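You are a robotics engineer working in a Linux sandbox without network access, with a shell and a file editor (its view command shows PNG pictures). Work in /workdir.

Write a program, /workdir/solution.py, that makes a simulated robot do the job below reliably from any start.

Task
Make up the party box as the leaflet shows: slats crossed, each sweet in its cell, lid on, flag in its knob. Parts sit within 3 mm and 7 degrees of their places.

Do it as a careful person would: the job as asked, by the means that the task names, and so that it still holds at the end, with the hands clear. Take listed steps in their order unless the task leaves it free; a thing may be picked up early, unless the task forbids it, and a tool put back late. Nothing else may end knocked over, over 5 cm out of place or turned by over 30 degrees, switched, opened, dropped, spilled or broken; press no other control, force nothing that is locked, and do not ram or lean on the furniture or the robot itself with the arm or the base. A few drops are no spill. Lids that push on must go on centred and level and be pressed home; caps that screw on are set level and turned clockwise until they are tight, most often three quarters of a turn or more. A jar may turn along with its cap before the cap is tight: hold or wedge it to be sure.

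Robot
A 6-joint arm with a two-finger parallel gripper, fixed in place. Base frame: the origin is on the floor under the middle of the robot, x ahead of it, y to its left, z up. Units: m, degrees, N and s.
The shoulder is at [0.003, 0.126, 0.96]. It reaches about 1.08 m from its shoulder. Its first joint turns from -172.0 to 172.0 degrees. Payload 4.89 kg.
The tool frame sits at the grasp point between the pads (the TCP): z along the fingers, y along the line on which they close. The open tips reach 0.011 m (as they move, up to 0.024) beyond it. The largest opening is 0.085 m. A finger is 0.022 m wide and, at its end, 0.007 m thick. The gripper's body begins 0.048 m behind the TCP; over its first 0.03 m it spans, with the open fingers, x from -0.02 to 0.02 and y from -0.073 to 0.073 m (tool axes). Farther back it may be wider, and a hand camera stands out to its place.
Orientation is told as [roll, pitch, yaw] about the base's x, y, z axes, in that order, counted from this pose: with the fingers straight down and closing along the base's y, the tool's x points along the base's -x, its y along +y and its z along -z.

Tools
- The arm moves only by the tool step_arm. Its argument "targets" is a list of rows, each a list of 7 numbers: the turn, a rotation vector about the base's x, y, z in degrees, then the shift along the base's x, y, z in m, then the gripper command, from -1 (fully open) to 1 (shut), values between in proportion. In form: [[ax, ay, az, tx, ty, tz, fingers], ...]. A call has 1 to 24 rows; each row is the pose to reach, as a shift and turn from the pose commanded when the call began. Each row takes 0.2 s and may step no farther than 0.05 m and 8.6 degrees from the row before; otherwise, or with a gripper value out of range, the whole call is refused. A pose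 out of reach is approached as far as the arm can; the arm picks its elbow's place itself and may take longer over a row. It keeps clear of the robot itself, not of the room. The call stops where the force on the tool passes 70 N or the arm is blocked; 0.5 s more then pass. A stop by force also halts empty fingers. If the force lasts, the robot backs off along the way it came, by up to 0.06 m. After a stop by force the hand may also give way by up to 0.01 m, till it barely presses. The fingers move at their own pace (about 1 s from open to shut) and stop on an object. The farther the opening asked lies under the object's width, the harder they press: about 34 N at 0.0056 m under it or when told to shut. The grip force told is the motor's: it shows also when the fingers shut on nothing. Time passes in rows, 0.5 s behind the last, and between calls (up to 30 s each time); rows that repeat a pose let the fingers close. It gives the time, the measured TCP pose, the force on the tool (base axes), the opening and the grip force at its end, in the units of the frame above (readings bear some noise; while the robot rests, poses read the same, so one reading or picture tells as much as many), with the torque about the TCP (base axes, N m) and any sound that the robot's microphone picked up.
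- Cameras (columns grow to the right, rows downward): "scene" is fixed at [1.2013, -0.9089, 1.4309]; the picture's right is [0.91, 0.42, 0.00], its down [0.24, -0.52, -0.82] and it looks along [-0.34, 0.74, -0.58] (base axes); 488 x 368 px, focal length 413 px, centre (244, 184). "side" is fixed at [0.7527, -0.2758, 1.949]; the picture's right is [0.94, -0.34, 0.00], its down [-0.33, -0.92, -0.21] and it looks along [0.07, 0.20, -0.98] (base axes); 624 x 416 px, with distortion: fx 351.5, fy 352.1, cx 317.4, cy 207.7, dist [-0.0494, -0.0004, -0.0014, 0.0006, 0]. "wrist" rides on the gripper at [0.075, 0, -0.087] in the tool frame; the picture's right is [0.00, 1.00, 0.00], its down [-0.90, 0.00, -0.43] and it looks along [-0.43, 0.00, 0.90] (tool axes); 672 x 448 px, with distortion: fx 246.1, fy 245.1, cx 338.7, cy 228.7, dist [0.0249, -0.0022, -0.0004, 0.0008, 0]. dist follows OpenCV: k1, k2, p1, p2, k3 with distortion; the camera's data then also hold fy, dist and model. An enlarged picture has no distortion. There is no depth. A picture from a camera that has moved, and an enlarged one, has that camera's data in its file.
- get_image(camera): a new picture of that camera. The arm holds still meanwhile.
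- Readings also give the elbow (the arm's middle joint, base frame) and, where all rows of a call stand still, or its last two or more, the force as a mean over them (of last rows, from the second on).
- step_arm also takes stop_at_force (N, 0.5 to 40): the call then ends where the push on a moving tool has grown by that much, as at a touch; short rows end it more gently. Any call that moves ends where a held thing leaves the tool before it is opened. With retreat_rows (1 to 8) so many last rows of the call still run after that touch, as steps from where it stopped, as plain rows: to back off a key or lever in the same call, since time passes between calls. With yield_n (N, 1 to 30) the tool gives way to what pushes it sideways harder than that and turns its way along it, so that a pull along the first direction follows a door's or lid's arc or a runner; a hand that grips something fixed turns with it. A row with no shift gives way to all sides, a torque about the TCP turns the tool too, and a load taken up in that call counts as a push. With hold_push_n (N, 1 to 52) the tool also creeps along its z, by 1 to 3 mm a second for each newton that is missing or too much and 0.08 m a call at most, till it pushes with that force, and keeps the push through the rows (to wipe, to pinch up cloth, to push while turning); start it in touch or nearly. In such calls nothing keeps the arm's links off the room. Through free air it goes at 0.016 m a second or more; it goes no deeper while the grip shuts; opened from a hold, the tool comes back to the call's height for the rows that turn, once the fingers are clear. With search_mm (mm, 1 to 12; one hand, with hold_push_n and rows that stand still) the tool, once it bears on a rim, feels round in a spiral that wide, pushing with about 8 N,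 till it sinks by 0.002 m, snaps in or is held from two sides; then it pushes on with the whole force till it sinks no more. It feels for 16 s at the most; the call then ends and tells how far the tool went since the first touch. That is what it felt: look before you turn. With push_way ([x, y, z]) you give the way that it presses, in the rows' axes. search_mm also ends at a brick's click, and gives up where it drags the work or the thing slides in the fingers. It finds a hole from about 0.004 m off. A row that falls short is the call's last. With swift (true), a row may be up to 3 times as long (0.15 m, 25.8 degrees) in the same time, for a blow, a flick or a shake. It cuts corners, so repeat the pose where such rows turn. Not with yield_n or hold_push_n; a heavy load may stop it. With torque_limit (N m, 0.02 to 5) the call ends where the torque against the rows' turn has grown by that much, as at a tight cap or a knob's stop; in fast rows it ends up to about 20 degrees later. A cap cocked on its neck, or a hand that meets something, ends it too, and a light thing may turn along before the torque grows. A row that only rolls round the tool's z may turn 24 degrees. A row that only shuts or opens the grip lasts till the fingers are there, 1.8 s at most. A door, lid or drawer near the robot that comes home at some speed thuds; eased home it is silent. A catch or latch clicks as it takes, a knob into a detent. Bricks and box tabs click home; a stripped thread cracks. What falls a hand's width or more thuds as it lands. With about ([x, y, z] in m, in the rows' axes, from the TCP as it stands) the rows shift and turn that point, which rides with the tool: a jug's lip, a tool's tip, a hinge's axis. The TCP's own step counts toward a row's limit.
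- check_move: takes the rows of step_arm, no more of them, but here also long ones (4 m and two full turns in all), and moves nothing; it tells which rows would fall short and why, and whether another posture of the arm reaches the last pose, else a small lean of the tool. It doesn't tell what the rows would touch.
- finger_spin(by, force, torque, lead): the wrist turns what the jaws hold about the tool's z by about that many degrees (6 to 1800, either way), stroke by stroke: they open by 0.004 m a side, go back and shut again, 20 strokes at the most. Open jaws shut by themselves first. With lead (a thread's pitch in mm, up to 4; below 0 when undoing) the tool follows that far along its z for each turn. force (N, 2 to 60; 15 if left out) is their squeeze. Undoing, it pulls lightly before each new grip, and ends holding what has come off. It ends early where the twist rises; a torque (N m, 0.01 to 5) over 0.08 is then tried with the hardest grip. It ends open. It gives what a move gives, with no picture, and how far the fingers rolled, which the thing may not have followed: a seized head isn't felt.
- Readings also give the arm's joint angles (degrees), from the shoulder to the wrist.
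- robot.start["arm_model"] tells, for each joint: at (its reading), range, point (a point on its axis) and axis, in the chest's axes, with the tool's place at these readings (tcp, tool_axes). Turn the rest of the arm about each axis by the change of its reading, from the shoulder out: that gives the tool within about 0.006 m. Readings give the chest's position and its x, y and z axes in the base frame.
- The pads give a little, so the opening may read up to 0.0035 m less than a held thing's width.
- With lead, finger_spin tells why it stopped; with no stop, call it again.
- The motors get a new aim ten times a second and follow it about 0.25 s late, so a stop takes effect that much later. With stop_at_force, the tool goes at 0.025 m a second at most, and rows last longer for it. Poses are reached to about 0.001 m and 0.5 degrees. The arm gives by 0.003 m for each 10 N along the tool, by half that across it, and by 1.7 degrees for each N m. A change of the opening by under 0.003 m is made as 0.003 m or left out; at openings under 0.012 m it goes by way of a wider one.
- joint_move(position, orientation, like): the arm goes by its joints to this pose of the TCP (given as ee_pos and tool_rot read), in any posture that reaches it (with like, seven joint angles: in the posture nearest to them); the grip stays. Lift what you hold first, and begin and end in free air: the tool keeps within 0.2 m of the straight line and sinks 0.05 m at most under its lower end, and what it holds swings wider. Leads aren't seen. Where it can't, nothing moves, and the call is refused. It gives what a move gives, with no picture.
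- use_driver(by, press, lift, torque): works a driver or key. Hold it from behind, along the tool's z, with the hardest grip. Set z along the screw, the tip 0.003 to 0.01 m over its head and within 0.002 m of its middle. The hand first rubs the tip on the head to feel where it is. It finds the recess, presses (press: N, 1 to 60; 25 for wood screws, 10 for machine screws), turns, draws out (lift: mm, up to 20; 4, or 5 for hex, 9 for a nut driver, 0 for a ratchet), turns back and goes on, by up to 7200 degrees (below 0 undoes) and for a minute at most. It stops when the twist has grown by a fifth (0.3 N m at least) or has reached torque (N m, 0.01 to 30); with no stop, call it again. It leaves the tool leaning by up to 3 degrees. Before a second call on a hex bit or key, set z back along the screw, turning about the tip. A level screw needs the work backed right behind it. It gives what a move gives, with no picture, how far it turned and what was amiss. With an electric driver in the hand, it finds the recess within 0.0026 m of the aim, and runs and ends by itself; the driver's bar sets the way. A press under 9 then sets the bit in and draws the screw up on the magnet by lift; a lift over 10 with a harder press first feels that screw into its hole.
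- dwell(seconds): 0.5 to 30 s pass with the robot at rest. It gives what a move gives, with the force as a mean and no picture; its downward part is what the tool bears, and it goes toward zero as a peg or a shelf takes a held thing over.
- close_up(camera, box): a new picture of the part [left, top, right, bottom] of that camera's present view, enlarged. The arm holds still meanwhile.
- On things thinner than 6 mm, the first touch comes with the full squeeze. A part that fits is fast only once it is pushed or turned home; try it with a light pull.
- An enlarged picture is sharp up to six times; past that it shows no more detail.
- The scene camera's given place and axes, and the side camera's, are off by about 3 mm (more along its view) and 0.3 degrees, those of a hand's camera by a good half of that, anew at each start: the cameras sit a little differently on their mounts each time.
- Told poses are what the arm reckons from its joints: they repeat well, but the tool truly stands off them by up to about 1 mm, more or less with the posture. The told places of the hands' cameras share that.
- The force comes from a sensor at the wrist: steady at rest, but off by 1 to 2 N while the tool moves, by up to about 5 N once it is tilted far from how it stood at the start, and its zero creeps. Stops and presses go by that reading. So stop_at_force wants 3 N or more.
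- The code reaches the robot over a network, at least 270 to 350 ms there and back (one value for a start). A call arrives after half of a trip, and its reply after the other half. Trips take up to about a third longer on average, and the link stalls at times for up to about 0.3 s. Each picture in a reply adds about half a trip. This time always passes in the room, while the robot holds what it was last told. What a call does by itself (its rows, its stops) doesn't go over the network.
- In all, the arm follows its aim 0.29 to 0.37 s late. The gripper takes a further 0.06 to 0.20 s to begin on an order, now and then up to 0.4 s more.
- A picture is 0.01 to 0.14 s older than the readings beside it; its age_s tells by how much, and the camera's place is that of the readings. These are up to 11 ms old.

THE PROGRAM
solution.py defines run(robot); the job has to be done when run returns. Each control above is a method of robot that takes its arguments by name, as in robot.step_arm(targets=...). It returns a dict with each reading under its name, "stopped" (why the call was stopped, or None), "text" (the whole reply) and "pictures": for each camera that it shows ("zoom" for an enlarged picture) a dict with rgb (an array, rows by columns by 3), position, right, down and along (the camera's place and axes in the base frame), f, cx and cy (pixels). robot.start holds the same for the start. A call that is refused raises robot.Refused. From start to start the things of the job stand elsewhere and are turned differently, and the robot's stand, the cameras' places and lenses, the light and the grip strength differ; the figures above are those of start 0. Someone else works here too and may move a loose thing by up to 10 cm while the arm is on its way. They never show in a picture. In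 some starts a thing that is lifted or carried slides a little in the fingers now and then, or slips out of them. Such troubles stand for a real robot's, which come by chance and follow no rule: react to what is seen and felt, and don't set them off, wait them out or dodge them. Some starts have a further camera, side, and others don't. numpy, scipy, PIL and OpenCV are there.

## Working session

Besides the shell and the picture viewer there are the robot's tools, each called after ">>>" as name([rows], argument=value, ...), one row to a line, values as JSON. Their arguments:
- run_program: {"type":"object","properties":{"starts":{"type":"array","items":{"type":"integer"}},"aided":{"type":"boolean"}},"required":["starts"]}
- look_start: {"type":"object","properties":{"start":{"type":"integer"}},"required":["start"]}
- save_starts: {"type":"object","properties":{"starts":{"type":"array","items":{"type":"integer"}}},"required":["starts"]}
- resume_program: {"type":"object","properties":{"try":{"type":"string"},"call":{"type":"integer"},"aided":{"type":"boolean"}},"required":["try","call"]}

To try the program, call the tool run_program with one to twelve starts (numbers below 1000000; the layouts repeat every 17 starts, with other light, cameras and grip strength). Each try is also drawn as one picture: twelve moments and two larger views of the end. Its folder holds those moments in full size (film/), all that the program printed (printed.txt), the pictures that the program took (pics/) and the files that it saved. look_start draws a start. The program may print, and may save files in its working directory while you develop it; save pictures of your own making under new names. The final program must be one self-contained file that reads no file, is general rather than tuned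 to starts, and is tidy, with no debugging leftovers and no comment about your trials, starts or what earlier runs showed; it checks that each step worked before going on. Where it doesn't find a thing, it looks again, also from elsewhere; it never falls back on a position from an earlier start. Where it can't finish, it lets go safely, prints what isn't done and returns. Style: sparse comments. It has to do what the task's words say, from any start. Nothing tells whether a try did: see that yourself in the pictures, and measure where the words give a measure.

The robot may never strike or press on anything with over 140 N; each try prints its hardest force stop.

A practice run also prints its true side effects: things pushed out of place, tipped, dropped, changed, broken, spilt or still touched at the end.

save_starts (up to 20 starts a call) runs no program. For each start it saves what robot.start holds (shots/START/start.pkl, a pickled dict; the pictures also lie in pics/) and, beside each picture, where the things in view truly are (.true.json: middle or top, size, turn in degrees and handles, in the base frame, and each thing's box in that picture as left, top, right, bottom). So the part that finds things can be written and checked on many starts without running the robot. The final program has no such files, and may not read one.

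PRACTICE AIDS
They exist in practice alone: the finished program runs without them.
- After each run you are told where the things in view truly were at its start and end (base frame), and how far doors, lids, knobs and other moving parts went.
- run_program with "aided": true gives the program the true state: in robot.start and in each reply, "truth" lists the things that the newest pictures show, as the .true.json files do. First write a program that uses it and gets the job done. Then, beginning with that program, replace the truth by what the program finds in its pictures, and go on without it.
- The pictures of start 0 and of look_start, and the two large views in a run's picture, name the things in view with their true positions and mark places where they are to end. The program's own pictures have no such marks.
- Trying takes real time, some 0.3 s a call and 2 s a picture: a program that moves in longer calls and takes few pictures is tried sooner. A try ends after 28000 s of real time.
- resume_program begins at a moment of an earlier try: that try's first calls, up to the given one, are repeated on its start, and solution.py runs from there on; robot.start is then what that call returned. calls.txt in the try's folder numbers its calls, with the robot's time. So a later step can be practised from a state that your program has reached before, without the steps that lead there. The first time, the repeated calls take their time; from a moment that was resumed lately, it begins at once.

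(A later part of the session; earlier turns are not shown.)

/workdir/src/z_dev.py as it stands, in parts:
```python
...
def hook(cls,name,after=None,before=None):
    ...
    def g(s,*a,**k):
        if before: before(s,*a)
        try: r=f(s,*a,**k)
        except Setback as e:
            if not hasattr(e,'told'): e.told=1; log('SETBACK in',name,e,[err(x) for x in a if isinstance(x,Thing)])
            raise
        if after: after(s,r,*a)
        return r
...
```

```bash
cd /workdir; head -8 runs/059_start67/log.txt | cut -c1-260; awk -F'[][]' '$2>195 && $2<300' runs/059_start67/log.txt | grep "==\|sight\|lower\|SETB\|pick\|insp" | sed 's/SETBACK in/SB/' | cut -c1-140; for s in 54 57 63; do echo $s; awk '/== flag/{f=1} f' runs/059_start$s/log.txt | grep "\]  box" | sed 's/.*flag e/e/; s/ y[-0-9.]* / /; s/ m0\.[0-9]*//' | cut -c1-70; done
```

```text
[17] survey 16 box 0.00 | lid 0.72 | flag 0.65 | slat 0.82 | slat 0.79 | slat 0.79 | slat 0.78 | choc 0.64 | choc 0.57 | choc 0.51 | choc 0.43 | coco 0.67 | coco 0.56 | stra 0.72 | fudg 0.72 | fudg 0.69
[17] SETBACK in survey the box or the leaflet is not in sight []
[33] survey 16 box 0.00 | lid 0.68 | flag 0.68 | slat 0.83 | slat 0.82 | slat 0.78 | slat 0.77 | choc 0.61 | choc 0.59 | choc 0.55 | choc 0.47 | coco 0.70 | coco 0.64 | stra 0.74 | fudg 0.72 | fudg 0.72
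[33] SETBACK in survey the box or the leaflet is not in sight []
[49] survey 16 box 0.00 | lid 0.73 | flag 0.65 | slat 0.80 | slat 0.78 | slat 0.78 | slat 0.77 | choc 0.63 | choc 0.59 | choc 0.52 | choc 0.48 | coco 0.67 | coco 0.56 | stra 0.74 | fudg 0.72 | fudg 0.70
[49] SETBACK in survey the box or the leaflet is not in sight []
[56] SETBACK in travel no clear way for the arm []
[64] survey 17 leaf 0.46 | box 0.00 | lid 0.64 | flag 0.69 | slat 0.78 | slat 0.75 | slat 0.74 | slat 0.73 | choc 0.64 | choc 0.63 | choc 0.61 | choc 0.56 | coco 0.73 | coco 0.71 | stra 0.71 | fudg 0.67 | fudg 0.65
[199]  insp slat e-0.5,1.6,0.1 y0.3 t180/180 m0.89 n2.5
[199] == slat [0.81  0.187 0.764] T180 -> 2 [ 0.876 -0.201  0.77 ] yaw 0,0 tilt -0,0 w0.003 c0.5 t=624
[204]  pick slat e-0.5,1.6,0.1 y0.3 t180/180 m0.89 w 0.0028 37.5
[207]  sight slat e5.3,1.4,0.5 y0.7 t169/180 m0.89 d [-5.  -0.1 -0.2] -10.7 box e0.6,1.3,0.7 y0.1 t0/0 m0.86
[210]  lower 15.9 [-0.3, -0.5, -1.2]
[213]  sight slat e3.7,1.2,-2.0 y0.1 t179/171 m0.89 d [0.2 0.  1.3] 1.4 box m0.86
[214]  lower 0.7 [-2.7, -1.4, 5.0]
[216] SB carry_out the slat does not go in []
[242]  insp slat e0.0,1.5,0.5 y0.0 t180/180 m0.89 n1.6
[242] == slat [0.805 0.186 0.765] T180 -> 2 [ 0.876 -0.201  0.77 ] yaw 0,0 tilt 0,0 w0.003 c0.7 t=752
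[247]  pick slat e0.0,1.5,0.5 y0.0 t180/180 m0.89 w 0.0028 37.5
[250]  sight slat e5.7,1.1,0.1 y0.5 t169/180 m0.89 d [-5.  -0.1  0. ] -10.7 box e1.0,1.4,0.2 y0.1 t0/0 m0.86
[253]  lower 17.3 [-0.2, -0.6, 1.0]
[256]  sight slat e4.7,1.8,-1.9 y0.0 t179/170 m0.89 d [ 0.2 -0.   1.1] 1.4 box m0.86
[257]  lower 0.5 [-3.4, 0.2, 5.0]
[259] SB carry_out the slat does not go in []
[285]  insp slat e0.2,1.7,0.2 y0.1 t180/180 m0.89 n2.5
[285] == slat [0.8   0.187 0.764] T180 -> 2 [ 0.876 -0.201  0.77 ] yaw 0,0 tilt -0,0 w0.003 c0.7 t=870
[290]  pick slat e0.2,1.7,0.2 y0.1 t180/180 m0.89 w 0.0028 37.4
[293]  sight slat e0.6,1.3,0.8 y0.4 t180/179 m0.89 d [-0.4 -0.1  0.1] 0.3 box e0.1,1.1,0.2 y0.1 t0/0 m0.86
[296]  lower 0.5 [1.0, -0.9, -1.0]
54
e0.2,-0.5,0.3 t5/5 off14:-0.3,-0.7,-0.3 TRUE -2.0,1.0,0.0
e0.7,-0.1,0.5 t4/5 off14:0.2,-0.2,-0.2 TRUE 3.0,0.0,0.0
e0.4,0.5,0.4 t5/5 off14:0.3,0.6,-0.2 TRUE 3.0,-4.0,0.0
e-0.1,0.3,0.5 t5/5 off14:0.1,-0.7,-0.1 TRUE 3.0,1.0,0.0
e-0.1,0.2,0.5 t2/2 off14:0.1,0.1,-0.3 TRUE 1.0,-2.0,0.0
57
e0.0,-0.0,-0.3 t5/5 off14:-0.6,-0.6,-0.3 TRUE 4.0,2.0,0.0
e0.6,-0.0,0.0 t5/5 off14:-0.2,-0.5,0.0 TRUE 4.0,1.0,0.0
e-0.2,0.6,-0.6 t5/5 off14:-0.4,0.5,-0.6 TRUE 2.0,-2.0,0.0
e-0.0,0.6,-0.1 t5/5 off14:0.8,-0.6,-0.1 TRUE -2.0,1.0,0.0
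e0.8,-0.0,-0.3 t5/5 off14:-0.2,0.7,-0.4 TRUE 0.0,-1.0,0.0
e0.1,-0.3,-0.1 t4/5 off14:-0.0,-0.3,-0.2 TRUE -1.0,3.0,0.0
e0.6,0.7,-0.1 t2/2 off14:0.3,-0.2,-0.2 TRUE 0.0,-1.0,0.0
63
```

```bash
cd /workdir && ls runs/056_start35/pics 2>/dev/null | wc -l; ls runs/055_start35/pics 2>/dev/null | wc -l; ls runs/048_start38/pics 2>/dev/null | wc -l; ls shots | tr '\n' ' '; tail -5 src/h_job.py; ls src
```

```text
0
0
0
0 1 10 11 12 13 14 15 16 2 3 4 5 6 7 8 9             job.back_off()
    with suppress(Exception):
        job.restore_leaflet()
    job.back_off()
    print('Not done: ' + ', '.join(job.undone()) if job.undone() else 'The party box is made up.')
a_geo.py
b_models.py
c_view.py
d_fit.py
e_world.py
f_arm.py
g_plan.py
h_job.py
z_dev.py
```

```bash
cd /workdir; ls; wc -l src/*.py; cat mk.sh; cat src/z_dev.py; nproc; df -h /workdir | tail -1
```

```text
__pycache__
base.py
bench.py
dv.py
e1.py
e2.py
e3.py
e4.py
e5.py
e6.py
e7.py
e8.py
ed.py
fixes.pkl
g1.py
g2.py
g3.py
g4.py
geo.py
kin.py
lg.sh
logh.py
m1.png
mk.sh
mont.py
p1.py
p2.py
p3.py
p4.py
pics
res.py
runs
rv.py
s1.txt
s2.txt
shots
sim.py
solution.py
src
src_018
src_046
src_054
start0
stress.sh
t1.py
t10.py
t10b.py
t11.py
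t12.py
t13.py
t14.py
t15.py
t16.py
t17.py
t18.py
t19.py
t2.py
t20.py
t21.py
t22.py
t23.py
t24.py
t25.py
t26.py
t27.py
t28.py
t29.py
t3.py
t30.py
t31.py
t32.py
t33.py
t4.py
t40.py
t41.py
t42.py
t43.py
t44.py
t45.py
t5.py
t6.py
t7.py
t8.py
t9.py
tl.sh
tort.py
tt.sh
tx.py
v
vis.py
wrap.py
x.tmp
x1.py
x2.py
x3.py
x4.py
x5.py
   83 src/a_geo.py
  158 src/b_models.py
  157 src/c_view.py
  142 src/d_fit.py
  356 src/e_world.py
  117 src/f_arm.py
  307 src/g_plan.py
  472 src/h_job.py
  105 src/z_dev.py
 1897 total
#!/bin/bash
cd /workdir; if [ "$1" = final ]; then cat src/[a-y]_*.py > solution.py; else cat src/*.py > solution.py; fi; python -m py_compile solution.py && wc -l solution.py


# ---- dev harness
import pickle, time, traceback
np.set_printoptions(precision=4, suppress=True, linewidth=200)
MAXCALLS=1500; MAXWALL=2400
class D: w0=time.time(); t0=time.process_time(); truth=None; calls=0; time=0; recs=[]; job=None; lines=[]
def log(*a):
    D.lines.append(f'[{D.calls}] '+' '.join(str(x) for x in a)); open('log.txt','w').write('\n'.join(D.lines)+'\n')
OFF={'lid':.0335,'flag':.0425,'box':.016,'leaflet':.133}
def err(t):
    T=D.truth['things'] if isinstance(D.truth,dict) else D.truth or []
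    c=[o for o in T if t.kind in o['name'] and 'yaw' in o]
    if not c: return f'{t.kind[:5]} m{t.match:.2f}'
    p=apply(t.T,np.array([0,0,OFF.get(t.kind,0)])); o=min(c,key=lambda o:norm(p-o['centre']))
    yaw=f" y{wrap(heading(t.T[:3,0])-o['yaw'],SYMMETRY.get(t.kind,90)):.1f}" if t.kind not in CELLS else ''
    return f"{t.kind[:5]} e{','.join('%.1f'%x for x in (p-o['centre'])*1000)}{yaw} t{t.tilt:.0f}/{o.get('tilt',0)} m{t.match:.2f}"
class Proxy:
    def __init__(s,r): s.r=r; s.start=r.start; s.Refused=r.Refused
    def __getattr__(s,n):
        def f(**k):
            if D.calls>MAXCALLS or time.time()-D.w0>MAXWALL: raise Abort()
            r=getattr(s.r,n)(**k); D.calls+=1
            if r.get('truth') and r.get('pictures'): D.truth=r['truth']
            if r.get('stopped') and 'changed by' not in r['stopped']: log('STOP',r['stopped'][:160 if 'block' in r['stopped'] else 60])
            D.last=r; D.time=r.get('time_s',D.time)
            if r.get('ft_force') and norm(r['ft_force'])>9: log('FORCE',r['ft_force'],r['ee_pos'])
            return r
        return f
def state():
    J=D.job; W=J.world; A=J.arm
    return dict(call=D.calls,T=A.T,width=A.width,mount=A.mount,truth=D.truth,board=W and W.board.T,done=W and set(W.done),home=J.home,
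        things=W and [(t.kind,t.T,t.notches) for t in W.things],fixed=W and [(t.kind,t.T,t.corners) for t in W.fixed],load=A.load and W.things.index(A.load),grip=A.grip)
def hook(cls,name,after=None,before=None):
    f=getattr(cls,name)
    def g(s,*a,**k):
        if before: before(s,*a)
        try: r=f(s,*a,**k)
        except Setback as e:
            if not hasattr(e,'told'): e.told=1; log('SETBACK in',name,e,[err(x) for x in a if isinstance(x,Thing)])
            raise
        if after: after(s,r,*a)
        return r
    setattr(cls,name,g)
def tag(p):
    sg=lambda T:np.degrees(np.arcsin(-T[2,0])); put=p.goal.T@inv(p.grasp.grip)
    return f"== {p.thing.kind} {p.thing.p.round(3)} T{p.thing.tilt:.0f} -> {p.goal.seat} {p.goal.T[:3,3].round(3)} yaw {split(p.grasp.tool)[5]:.0f},{split(put)[5]:.0f} tilt {sg(p.grasp.tool):.0f},{sg(put):.0f} w{p.grasp.width} c{p.cost:.1f} t={D.time:.0f}"
def toff(J,t,k):
    T=D.truth['things'] if isinstance(D.truth,dict) else D.truth or []
    b=[o for o in T if 'box' in o['name'] and 'yaw' in o]; c=[o for o in T if t.kind in o['name'] and 'yaw' in o]
    if not b or not c: return ''
    p=apply(t.T,np.array([0,0,OFF.get(t.kind,0)])); o=min(c,key=lambda o:norm(p-o['centre']))
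    S=at(turn(Z,wrap(b[0]['yaw'],90)),b[0]['centre'])@shift(0,0,-.016)@SEATS[k][1]@shift(0,0,OFF.get(t.kind,0))
    return ' TRUE '+','.join('%.1f'%x for x in (o['centre']-S[:3,3])*1000)
def offs(J,t):
    W=J.world; k=min((k for k in range(15) if SEATS[k][0]==t.kind),key=lambda k:norm(W.seat(k)[:3,3]-t.p)); return f"{err(t)} off{k}:"+','.join('%.1f'%x for x in (t.p-W.seat(k)[:3,3])*1000)+toff(J,t,k)
hook(Arm,'view',lambda s,r,*a:D.recs.append(state()))
hook(Job,'carry_out',before=lambda s,p:log(tag(p)))
hook(Job,'inspect',lambda s,r,t:t in s.world.boxed() or log(' insp',err(t),f'n{t.notches:.1f}' if t.kind=='slat' else ''))
hook(Job,'centre',before=lambda s,t:log('== centre',t.kind))
hook(Job,'inspect_box',lambda s,r,ts:log(' box',err(s.world.one('box')),*[offs(s,t) for t in ts]))
hook(Job,'straighten',before=lambda s,t:log('== straighten T%.1f'%t.tilt))
hook(Job,'plant',lambda s,r,t:log(' plant',r,D.last['ft_force']))
hook(Job,'grip',lambda s,r,t,g:log(' pick',err(t),'w',s.arm.width,D.last['grip_force']))
def pre(s,*a): D.g=s.arm.grip
hook(Job,'sight',lambda s,r,seat:log(' sight',err(s.arm.load),'d',((s.arm.grip-D.g)[:3,3]*1000).round(1),'%.1f'%np.degrees(cv2.Rodrigues((s.arm.grip@inv(D.g))[:3,:3])[0][1,0]),err(s.world.one('lid' if seat==FLAG else 'box'))),pre)
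hook(Job,'lift',lambda s,r:s.arm.load.kind==SOFT and log(' lift',s.arm.width,s.arm.force))
hook(Arm,'fingers',lambda s,r,w:s.force>1.5 and log(' fing %.4f'%w,s.width,s.force))
hook(Job,'lower',lambda s,r,*a:log(' lower %.1f'%(r*1000),D.last['ft_force']))
hook(World,'survey',lambda s,r,v:log('survey',len(s.things),' | '.join(f'{t.kind[:4]} {t.match:.2f}'+(f' T{t.tilt:.0f}' if 8<t.tilt<172 else '') for t in s.things)))
hook(Job,'calibrate',lambda s,r:log('calib',((s.arm.mount-MOUNT)[:3,3]*1000).round(1),'board z %.4f'%s.world.board.p[2],err(s.world.one('box'))))
for n in ('survey','advance','travel'): hook(Job,n)
class Abort(BaseException): pass
def print(*a):
    if 'Starting' in a[0] and not isinstance(a[1],Setback): log('BUG',' / '.join(traceback.format_exception(a[1])[-3:]).replace('\n',' '))
    if 'Starting' not in a[0]: __builtins__['print'](*a) if isinstance(__builtins__,dict) else __builtins__.print(*a)
def bo(s):
    D.backs=getattr(D,'backs',0)+1
    pickle.dump(D.recs,open('recs.pkl','wb'))
    if D.backs>MAXBACK: raise Abort()
MAXBACK=14
DROP={}
_travel=Job.travel
def travel2(s,tool,*a):
    A=s.arm
    if not hasattr(D,'rng'): D.rng=np.random.default_rng(int(sum(p['rgb'].sum() for k,p in s.robot.start['pictures'].items() if k=='scene'))+SALT)
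    if A.load and D.fresh:
        D.fresh=False
        if D.rng.random()<DROP.get(A.load.kind,DROP.get('sweet',0) if A.load.kind in CELLS else 0):
            c=route(s.world,A.aim,tool,A.width,(A.load,A.grip)); P=glide([A.aim,*c,tool],.02,7); k=D.rng.integers(len(P))
            A.move(*P[:k+1]); log('INJECT drop',A.load.kind,A.T[:3,3].round(3)); A.fingers(A.width+.012)
    return _travel(s,tool,*a)
Job.travel=travel2; SALT=0; D.fresh=False
hook(Job,'carry_out',before=lambda s,p:setattr(D,'fresh',True))
hook(Job,'prop_up',before=lambda s,t:log('== prop',err(t)))
hook(Job,'drag',before=lambda s,t:log('== drag',err(t)))
hook(Job,'back_off',before=bo)
_init=Job.__init__
def init(s,r): D.job=s; _init(s,r)
Job.__init__=init
_run=run
def run(robot):
    try: _run(Proxy(robot))
    except (Exception,Abort): log(traceback.format_exc())
    log('END',sorted(D.job.world.done),'t',D.time,'cpu %.0f'%(time.process_time()-D.t0)); pickle.dump(D.recs,open('recs.pkl','wb'))
2
/dev/vda        252G  2.2G   79G   3% /
```

```bash
cd /workdir; cat src/a_geo.py src/b_models.py src/c_view.py
```

```text
"""Makes up the party box: slats crossed, sweets in their cells, lid on, flag in its knob."""
from collections import namedtuple
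from contextlib import suppress
from copy import copy
from functools import lru_cache, partial
from itertools import compress, product

import cv2
import numpy as np
from numpy.linalg import inv, norm
from scipy.spatial import ConvexHull
from scipy.spatial.transform import Rotation

X, Y, Z = np.eye(3)
RNG = np.random.default_rng(0)


class Setback(Exception):
    """A step did not work; the scene has to be looked at afresh."""


# ---------------------------------------------------------------- poses (4 x 4 matrices)

def pose(R, p=(0, 0, 0)):
    T = np.eye(4)
    T[:3, :3], T[:3, 3] = R, p
    return T


def shift(x=0.0, y=0.0, z=0.0):
    return pose(np.eye(3), (x, y, z))


def spin(vector):
    return cv2.Rodrigues(np.array(vector, float))[0]


def turn(axis, degrees):
    return pose(spin(axis * np.radians(degrees)))


def at(T, point):
    return pose(T[:3, :3], point)


def apply(T, points):
    return points @ T[:3, :3].T + T[:3, 3]


def spread(poses, points):
    """The points at each of the poses."""
    return points @ poses[:, :3, :3].transpose(0, 2, 1) + poses[:, None, :3, 3]


def unit(v):
    return v / np.maximum(norm(v, axis=-1, keepdims=True), 1e-12)


def angle(a, b):
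    return np.degrees(np.arccos(np.clip(a @ b, -1, 1)))


def heading(v):
    return np.degrees(np.arctan2(v[1], v[0]))


def wrap(degrees, period=360):
    return (degrees + period / 2) % period - period / 2


def level(T):
    return at(turn(Z, heading(T[:3, 0])), T[:3, 3])


DOWN = turn(Y, 180)


@lru_cache(maxsize=4096)
def hand(yaw, tilt=0.0):
    """Tool orientation: fingers down, then tilted about the closing axis (camera sinks if tilt > 0)."""
    return turn(Z, yaw) @ turn(Y, -tilt) @ DOWN


# ---------------------------------------------------------------- shapes

class Part:
    """A convex solid that shows the given colours (none: clear)."""

    def __init__(self, points, colours=''):
        self.points, self.colours = np.array(points, float), tuple(colours.split())
        self.contents = ()
        self.centre = self.points.mean(0)
        self.hull = hull = ConvexHull(self.points)
        self.planes = np.unique(hull.equations.round(7), axis=0)
        edges = [(np.delete(hull.simplices[f], k), (f, g))
                 for f in range(len(hull.simplices)) for k, g in enumerate(hull.neighbors[f])
                 if g > f and hull.equations[f, :3] @ hull.equations[g, :3] < .9999]
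        self.ends = self.points[np.array([e for e, _ in edges])]
        self.sides = np.array([s for _, s in edges])
        self.beads = np.unique(self.wire(.004).round(5), axis=0)

    def distance(self, points):
        heights = points @ self.planes[:, :3].T + self.planes[:, 3]
        if len(self.planes) == 6:
            return norm(np.maximum(heights, 0), axis=1) + np.minimum(heights.max(1), 0)
        return heights.max(1)

    def entry(self, eye, rays):
        """How far along each ray from the eye the solid begins; inf for a miss."""
        height = self.planes[:, :3] @ eye + self.planes[:, 3]
        rate = rays @ self.planes[:, :3].T
        t = -height / np.where(abs(rate) < 1e-12, 1e-12, rate)
        first, last = np.where(rate < 0, t, 0).max(1), np.where(rate >= 0, t, np.inf).min(1)
        return np.where(first < last, first, np.inf)

    def outline(self, eye, step):
        """Points on the silhouette, about step radians apart, and the outward normals there."""
        facing = self.hull.equations @ np.append(eye, 1) > 0
        ends = self.ends[facing[self.sides[:, 0]] != facing[self.sides[:, 1]]]
        across = np.cross(unit(ends[:, 0] - eye), unit(ends[:, 1] - eye))
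        marks = np.append(0, np.cumsum(norm(across, axis=1)))
        count = int(np.clip(marks[-1] / step, 8, 120)) if len(ends) else 0
        s = (np.arange(count) + .5) * marks[-1] / max(count, 1)
        k = np.searchsorted(marks, s) - 1
        points = ends[k, 0] + (ends[k, 1] - ends[k, 0]) * ((s - marks[k]) / np.diff(marks)[k])[:, None]
        normals = unit(across[k])
        return points, normals * np.sign(((points - self.centre) * normals).sum(1))[:, None]

    def wire(self, step):
        return np.vstack([np.linspace(a, b, int(norm(b - a) / step) + 2) for a, b in self.ends])

    def scatter(self, count):
        corners = self.points[self.hull.simplices]
        area = norm(np.cross(corners[:, 1] - corners[:, 0], corners[:, 2] - corners[:, 0]), axis=1)
        k = RNG.choice(len(area), count, p=area / area.sum())
        return np.einsum('ni,nij->nj', RNG.dirichlet([1, 1, 1], count), corners[k]), self.hull.equations[k, :3]


def block(xs, ys, zs, colours='', T=np.eye(4)):
    return Part(apply(T, np.array(list(product(xs, ys, zs)))), colours)


def lathe(profile, colours, sides=20):
    angles = np.arange(sides) * 2 * np.pi / sides
    return Part([(r * np.cos(a), r * np.sin(a), z) for r, z in profile for a in angles], colours)


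def ring(inner, outer, zs, colours):
    return [block((inner, outer), (-outer, outer), zs, colours, turn(Z, a)) for a in (0, 90, 180, 270)]


def both(half):
    return -half, half


def sweet(cup, filling):
    if filling == 'fudge':
        body = lathe([(.0154, -.012), (.0154, .0155)], filling)
    else:
        body = lathe([(.0158 * np.cos(a), .0006 + .0158 * np.sin(a)) for a in np.linspace(-.6, 1.45, 9)], filling)
    case = lathe([(.0135, -.017), (.0186, -.003)], cup)
    case.contents = body.colours
    return [body, case]


LEAFLET_TOP, LEAFLET_LEAN = (-.048, 0, .265), 28.6
LEVEL_KINDS, SOFT = ('box', 'leaflet'), 'strawberry'
SHAPES = {
    'board': [block((-.16, .1627), both(.437), (-.0001, 0), 'teal'), block(both(.165), both(.44), (-.012, 0))],
    'box': [block(both(.0962), both(.0962), (0, .0055), 'wood')]
           + ring(.084, .0892, (.0055, .029), 'wood') + ring(.084, .0873, (.029, .032), 'wood'),
    'slat': [block(both(.0835), both(.0015), (-.012, 0), 'yellow')]
            + [block(xs, both(.0015), (0, .012), 'yellow') for xs in ((-.0835, -.0302), both(.0258), (.0302, .0835))],
    'chocolate': sweet('yellow', 'dark'),
    'coconut': sweet('blue', 'white'),
    'strawberry': sweet('white', 'pink'),
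    'fudge': sweet('red', 'fudge'),
    'lid': [lathe([(.012, .0445), (.012, .0675)], 'wood'), block(both(.094), both(.094), (.042, .0445))]
           + ring(.0905, .094, (0, .043), 'wood red blue green orange')
           + ring(.0939, .0941, (.014, .030), 'red blue green orange'),
    'flag': [Part([(s * x, y, z) for x, z in ((0, .0815), (.017, .0815), (.017, .0405), (0, .0532)) for y in both(.0021)], 'red')
             for s in (-1, 1)]
            + [lathe([(.002, 0), (.002, .054)], 'wood', 8), block(both(.0187), both(.0019), (.0815, .085), 'wood')],
    'stand': [lathe([(.014, 0), (.014, .018)], 'wood fudge')],
    'rack': [block((x - .006, x + .006), both(.009), (-.012, -.0045), 'wood') for x in both(.065)],
    'leaflet': [block(both(.0015), both(.21), (-.296, 0), 'paper', shift(*LEAFLET_TOP) @ turn(Y, -LEAFLET_LEAN)),
                block(both(.0965), both(.21), (0, .005))],
}


def fingertip(width):
    """How far the fingertips reach beyond the TCP at this opening."""
    return np.sqrt(.057 ** 2 - (width / 2 - .005) ** 2) - .0317


@lru_cache(maxsize=None)
def gripper(width):
    h, t = width / 2, fingertip(width)
    finger = ([(.011, y, z) for y in (h, h + .0066) for z in (t, t - .0375)],
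              [(.007, h + .005, t - .006), (.007, h + .011, t - .006), (.0135, h + .031, t - .048), (.0135, h + .001, t - .042)],
              [(.0135, h + .032, t - .048), (.0195, h + .001, t - .04), (.0195, .008, -.075), (.0135, .071, -.085), (.0135, .06, -.095)])
    parts = [Part([(a * x, s * y, z) for x, y, z in link for a in (-1, 1)], 'dark') for link in finger for s in (-1, 1)]
    body = Part([(a * x, s * y, z) for x, y, z in ((.032, .02, -.0625), (.03, .042, -.08), (.0375, .03, -.14))
                 for a in (-1, 1) for s in (-1, 1)], 'dark')
    camera = Part(lathe([(.016, -.03), (.033, -.012), (.033, .012), (.016, .03)], '', 8).points + (.078, 0, -.098))
    collar = Part([(a * x, s * y, z) for x, y in ((.058, .03), (.03, .058)) for z in (-.086, -.14) for a in (-1, 1) for s in (-1, 1)])
    return parts + [body, camera, collar]


class Thing:
    def __init__(self, kind, T, parts=None):
        self.kind, self.T, self.parts = kind, T, parts or SHAPES[kind]
        self.corners = np.vstack([part.points for part in self.parts])
        self.low, self.high = self.corners.min(0), self.corners.max(0)
        self.middle = (self.low + self.high) / 2
        self.radius = norm(self.corners - self.middle, axis=1).max()
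        self.match = self.notches = 0.0
        self.inspected, self.nudges = False, 0

    @property
    def p(self):
        return self.T[:3, 3]

    @property
    def tilt(self):
        return angle(self.T[:3, 2], Z)

    @property
    def beads(self):
        return np.vstack([part.beads for part in self.parts])

    def distance(self, points, within=.02):
        """Distance of the points from the surface; beyond `within` only a lower bound."""
        local = apply(inv(self.T), points)
        gap = np.maximum(self.low - local, local - self.high).max(-1)
        near = gap < within
        if near.any():
            gap[near] = np.min([part.distance(local[near]) for part in self.parts], axis=0)
        return gap


# ---------------------------------------------------------------- pictures

SHADES = [
    ('grey', (8, 8, 8), (73, 72, 68), (205, 205, 199)),
    ('white', (110, 108, 98), (206, 207, 196), (254, 254, 254)),
    ('teal', (35, 55, 50), (83, 124, 116), (125, 175, 166), (188, 241, 238)),
    ('wood', (48, 33, 13), (114, 92, 53), (167, 142, 93), (214, 194, 140), (250, 235, 190)),
    ('wood', (100, 70, 30), (160, 124, 70), (220, 184, 122)),
    ('wood', (140, 128, 98), (235, 224, 190)),
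    ('fudge', (80, 48, 16), (157, 114, 56), (211, 170, 94), (251, 210, 128)),
    ('dark', (8, 3, 1), (29, 16, 9), (50, 35, 29), (87, 70, 63)),
    ('yellow', (49, 30, 2), (111, 79, 10), (175, 147, 43), (244, 229, 100), (254, 250, 140)),
    ('yellow', (30, 24, 4), (74, 62, 19), (160, 140, 55)),
    ('yellow', (100, 75, 2), (200, 170, 20)),
    ('blue', (2, 12, 33), (7, 32, 75), (40, 80, 145), (80, 130, 200)),
    ('blue', (20, 30, 55), (60, 85, 125)),
    ('red', (26, 2, 0), (72, 21, 15), (150, 55, 45)),
    ('red', (81, 7, 4), (148, 28, 20), (211, 53, 42)),
    ('pink', (112, 60, 67), (200, 132, 152), (232, 174, 194), (254, 225, 245)),
    ('green', (6, 44, 16), (36, 98, 41), (60, 150, 70)),
    ('orange', (116, 50, 8), (189, 90, 30), (240, 130, 45)),
]
PAPER = np.array([1, 1, .973])
MOUNT = pose(spin(Y * np.radians(-25.48)) @ np.array([Y, -X, Z]).T, (.075, 0, -.0877))


def tone(rgb):
    r, g, b = np.log(np.array(rgb, np.float32) + 12).T
    return np.stack([r - g, b - g, (r + g + b) / 3], -1)


@lru_cache(maxsize=None)
def palette():
    """For every colour name, its probability over a 64 x 64 x 64 grid of RGB values."""
    grid = tone(255 * ((np.indices((64, 64, 64)).reshape(3, -1).T + .5) / 64) ** 2)
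    odds = {}
    for name, *shades in SHADES:
        for a, b in zip(tone(shades[:-1]), tone(shades[1:])):
            nearest = a + np.clip((grid[:, 2:] - a[2]) / (b[2] - a[2]), 0, 1) * (b - a)
            spread = .04 + .08 * norm(nearest[:, :2], axis=1)
            miss = (norm((grid - nearest)[:, :2], axis=1) / spread) ** 2 + ((grid - nearest)[:, 2] / .15) ** 2
            odds[name] = np.maximum(odds.get(name, 0), (1 + miss / 6) ** -4)
    total = sum(odds.values()) + .003
    return {name: (value / total).astype(np.float32) for name, value in odds.items()}


class View:
    def __init__(self, picture, T=None, fixtures=()):
        """T is the camera's pose; fixtures are the things that ride with the camera."""
        self.rgb, self.fixtures = picture['rgb'], list(fixtures)
        self.T = pose(np.array([picture[k] for k in ('right', 'down', 'along')]).T, picture['position']) if T is None else T
        self.f = np.array([picture['f'], picture.get('fy', picture['f'])])
        self.centre = np.array([picture['cx'], picture['cy']]) - .5
        self.dist = np.array(picture.get('dist', np.zeros(5)), float)
        self.size = np.array(self.rgb.shape[1::-1])
        self.balance(1)
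        self.open = 1 - self.cover(self.fixtures)
        self.open[[0, -1]] = self.open[:, [0, -1]] = 0

    def balance(self, gain):
        self.image = cv2.GaussianBlur((self.rgb * gain).astype(np.float32), (0, 0), .7)
        self.index = np.minimum(64 * np.sqrt(self.image / 255), 63).astype(np.int32) @ [4096, 64, 1]
        self.maps = {}

    def map(self, colours):
        """For each pixel, the probability that it shows one of these colours."""
        if colours not in self.maps:
            self.maps[colours] = sum(self.plain(name) if name in ('white', 'paper') else palette()[name][self.index]
                                     for name in colours)
        return self.maps[colours]

    def plain(self, name):
        """White that is smooth or bright, unlike the speckled table."""
        grey, white = self.image.mean(2), palette()['white'][self.index]
        mean = cv2.blur(grey, (7, 7))
        rough = cv2.erode(np.sqrt(np.maximum(cv2.blur(grey * grey, (7, 7)) - mean ** 2, 0)) / (mean + 10), np.ones((9, 9)))
        if name == 'paper':
            return np.clip(1.5 - rough / .02, 0, 1) * np.clip(4 * white - .8, 0, 1)
        bright = cv2.dilate(cv2.erode(grey, np.ones((5, 5))), np.ones((7, 7)))
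        return np.minimum(1.5 * white, 1) * np.clip(np.maximum(1.6 - rough / .03, (bright - 170) / 30), .1, 1)

    def blank(self, cloth):
        """Leaves out the yellow regions that belong to this cloth."""
        count, labels = cv2.connectedComponents(cv2.dilate((self.map(('yellow',)) > .3).astype(np.uint8), np.ones((5, 5))))
        share = np.bincount(labels.ravel(), self.cover([cloth]).ravel()) / np.bincount(labels.ravel())
        self.open[(share > .3)[labels] & (labels > 0)] = 0

    def without(self, things):
        view = copy(self)
        view.open = self.open & (1 - cv2.dilate(self.cover(things), np.ones((5, 5))))
        return view

    def cell(self, pixels):
        column, row = np.moveaxis(np.clip(pixels + .5, 0, self.size - 1).astype(int), -1, 0)
        return row, column

    @property
    def eye(self):
        return self.T[:3, 3]

    def project(self, points):
        c = (points - self.eye) @ self.T[:3, :3]
        depth = np.maximum(c[..., 2], 1e-3)
        a, b = np.clip(c[..., 0] / depth, -2.5, 2.5), np.clip(c[..., 1] / depth, -2.5, 2.5)
        k1, k2, p1, p2 = self.dist[:4]
        r = a * a + b * b
        k = 1 + r * (k1 + k2 * r) + 2 * (p1 * b + p2 * a)
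        return np.stack([a * k + p2 * r, b * k + p1 * r], -1) * self.f + self.centre

    def rays(self, pixels):
        K = np.array([[self.f[0], 0, self.centre[0]], [0, self.f[1], self.centre[1]], [0, 0, 1]])
        flat = cv2.undistortPoints(np.array(pixels, float)[:, None], K, self.dist)[:, 0]
        return np.c_[flat, np.ones(len(flat))] @ self.T[:3, :3].T

    def cover(self, things):
        """Mask of the pixels that these things take up."""
        mask = np.zeros(self.rgb.shape[:2], np.uint8)
        for thing in things:
            for part in thing.parts:
                points = apply(thing.T, part.beads)
                points = points[(points - self.eye) @ self.T[:3, 2] > .005]
                if part.colours and len(points):
                    cv2.fillConvexPoly(mask, cv2.convexHull(self.project(points).round().astype(np.int32)), 1)
        return mask

    def screened(self, points, things, own=None):
        """Which points lie behind these things, or before a part of the same colour as their own."""
        rays = points - self.eye
        hidden = np.zeros(len(points), bool)
        for thing in things:
            middle = apply(thing.T, thing.middle) - self.eye
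            near = norm(np.cross(unit(rays), middle), axis=1) < thing.radius
            if near.any():
                eye, local = apply(inv(thing.T), self.eye), rays[near] @ thing.T[:3, :3]
                for part in thing.parts:
                    if part.colours and part is not own:
                        alike = own is not None and set(own.colours + own.contents) & set(part.colours + part.contents)
                        hidden[near] |= part.entry(eye, local) < (np.inf if alike else .999)
        return hidden

    def seek(self, pixels, normals, reach, inside):
        """Along each normal, the strongest edge at which the map `inside` falls off: its place and strength."""
        steps = np.arange(-reach - 3, reach + 3.01, .5)
        line = (pixels[:, None] + steps[:, None] * normals[:, None]).astype(np.float32)
        colour, within = (cv2.remap(image, line[..., 0], line[..., 1], cv2.INTER_LINEAR, borderMode=cv2.BORDER_REPLICATE)
                          for image in (self.image, inside))
        slope = norm(colour[:, 2:] - colour[:, :-2], axis=2)
        peak = (slope[:, 3:-3] >= slope[:, 2:-4]) & (slope[:, 3:-3] >= slope[:, 4:-2])
        fall = np.maximum(within[:, :-8], within[:, 2:-6]) - within[:, 8:]
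        strength = peak * np.clip(fall, 0, .6) / .6 * np.minimum(slope[:, 3:-3], 25) ** .5
        rows = np.arange(len(pixels))
        k = np.argmax(strength * np.exp(-.5 * (steps[4:-4] / reach) ** 2), 1)
        a, b, c = (slope[rows, k + i] for i in (2, 3, 4))
        offset = steps[k + 4] + .25 * np.clip((a - c) / np.minimum(a - 2 * b + c, -1e-6), -2, 2)
        return pixels + offset[:, None] * normals, strength[rows, k]
```

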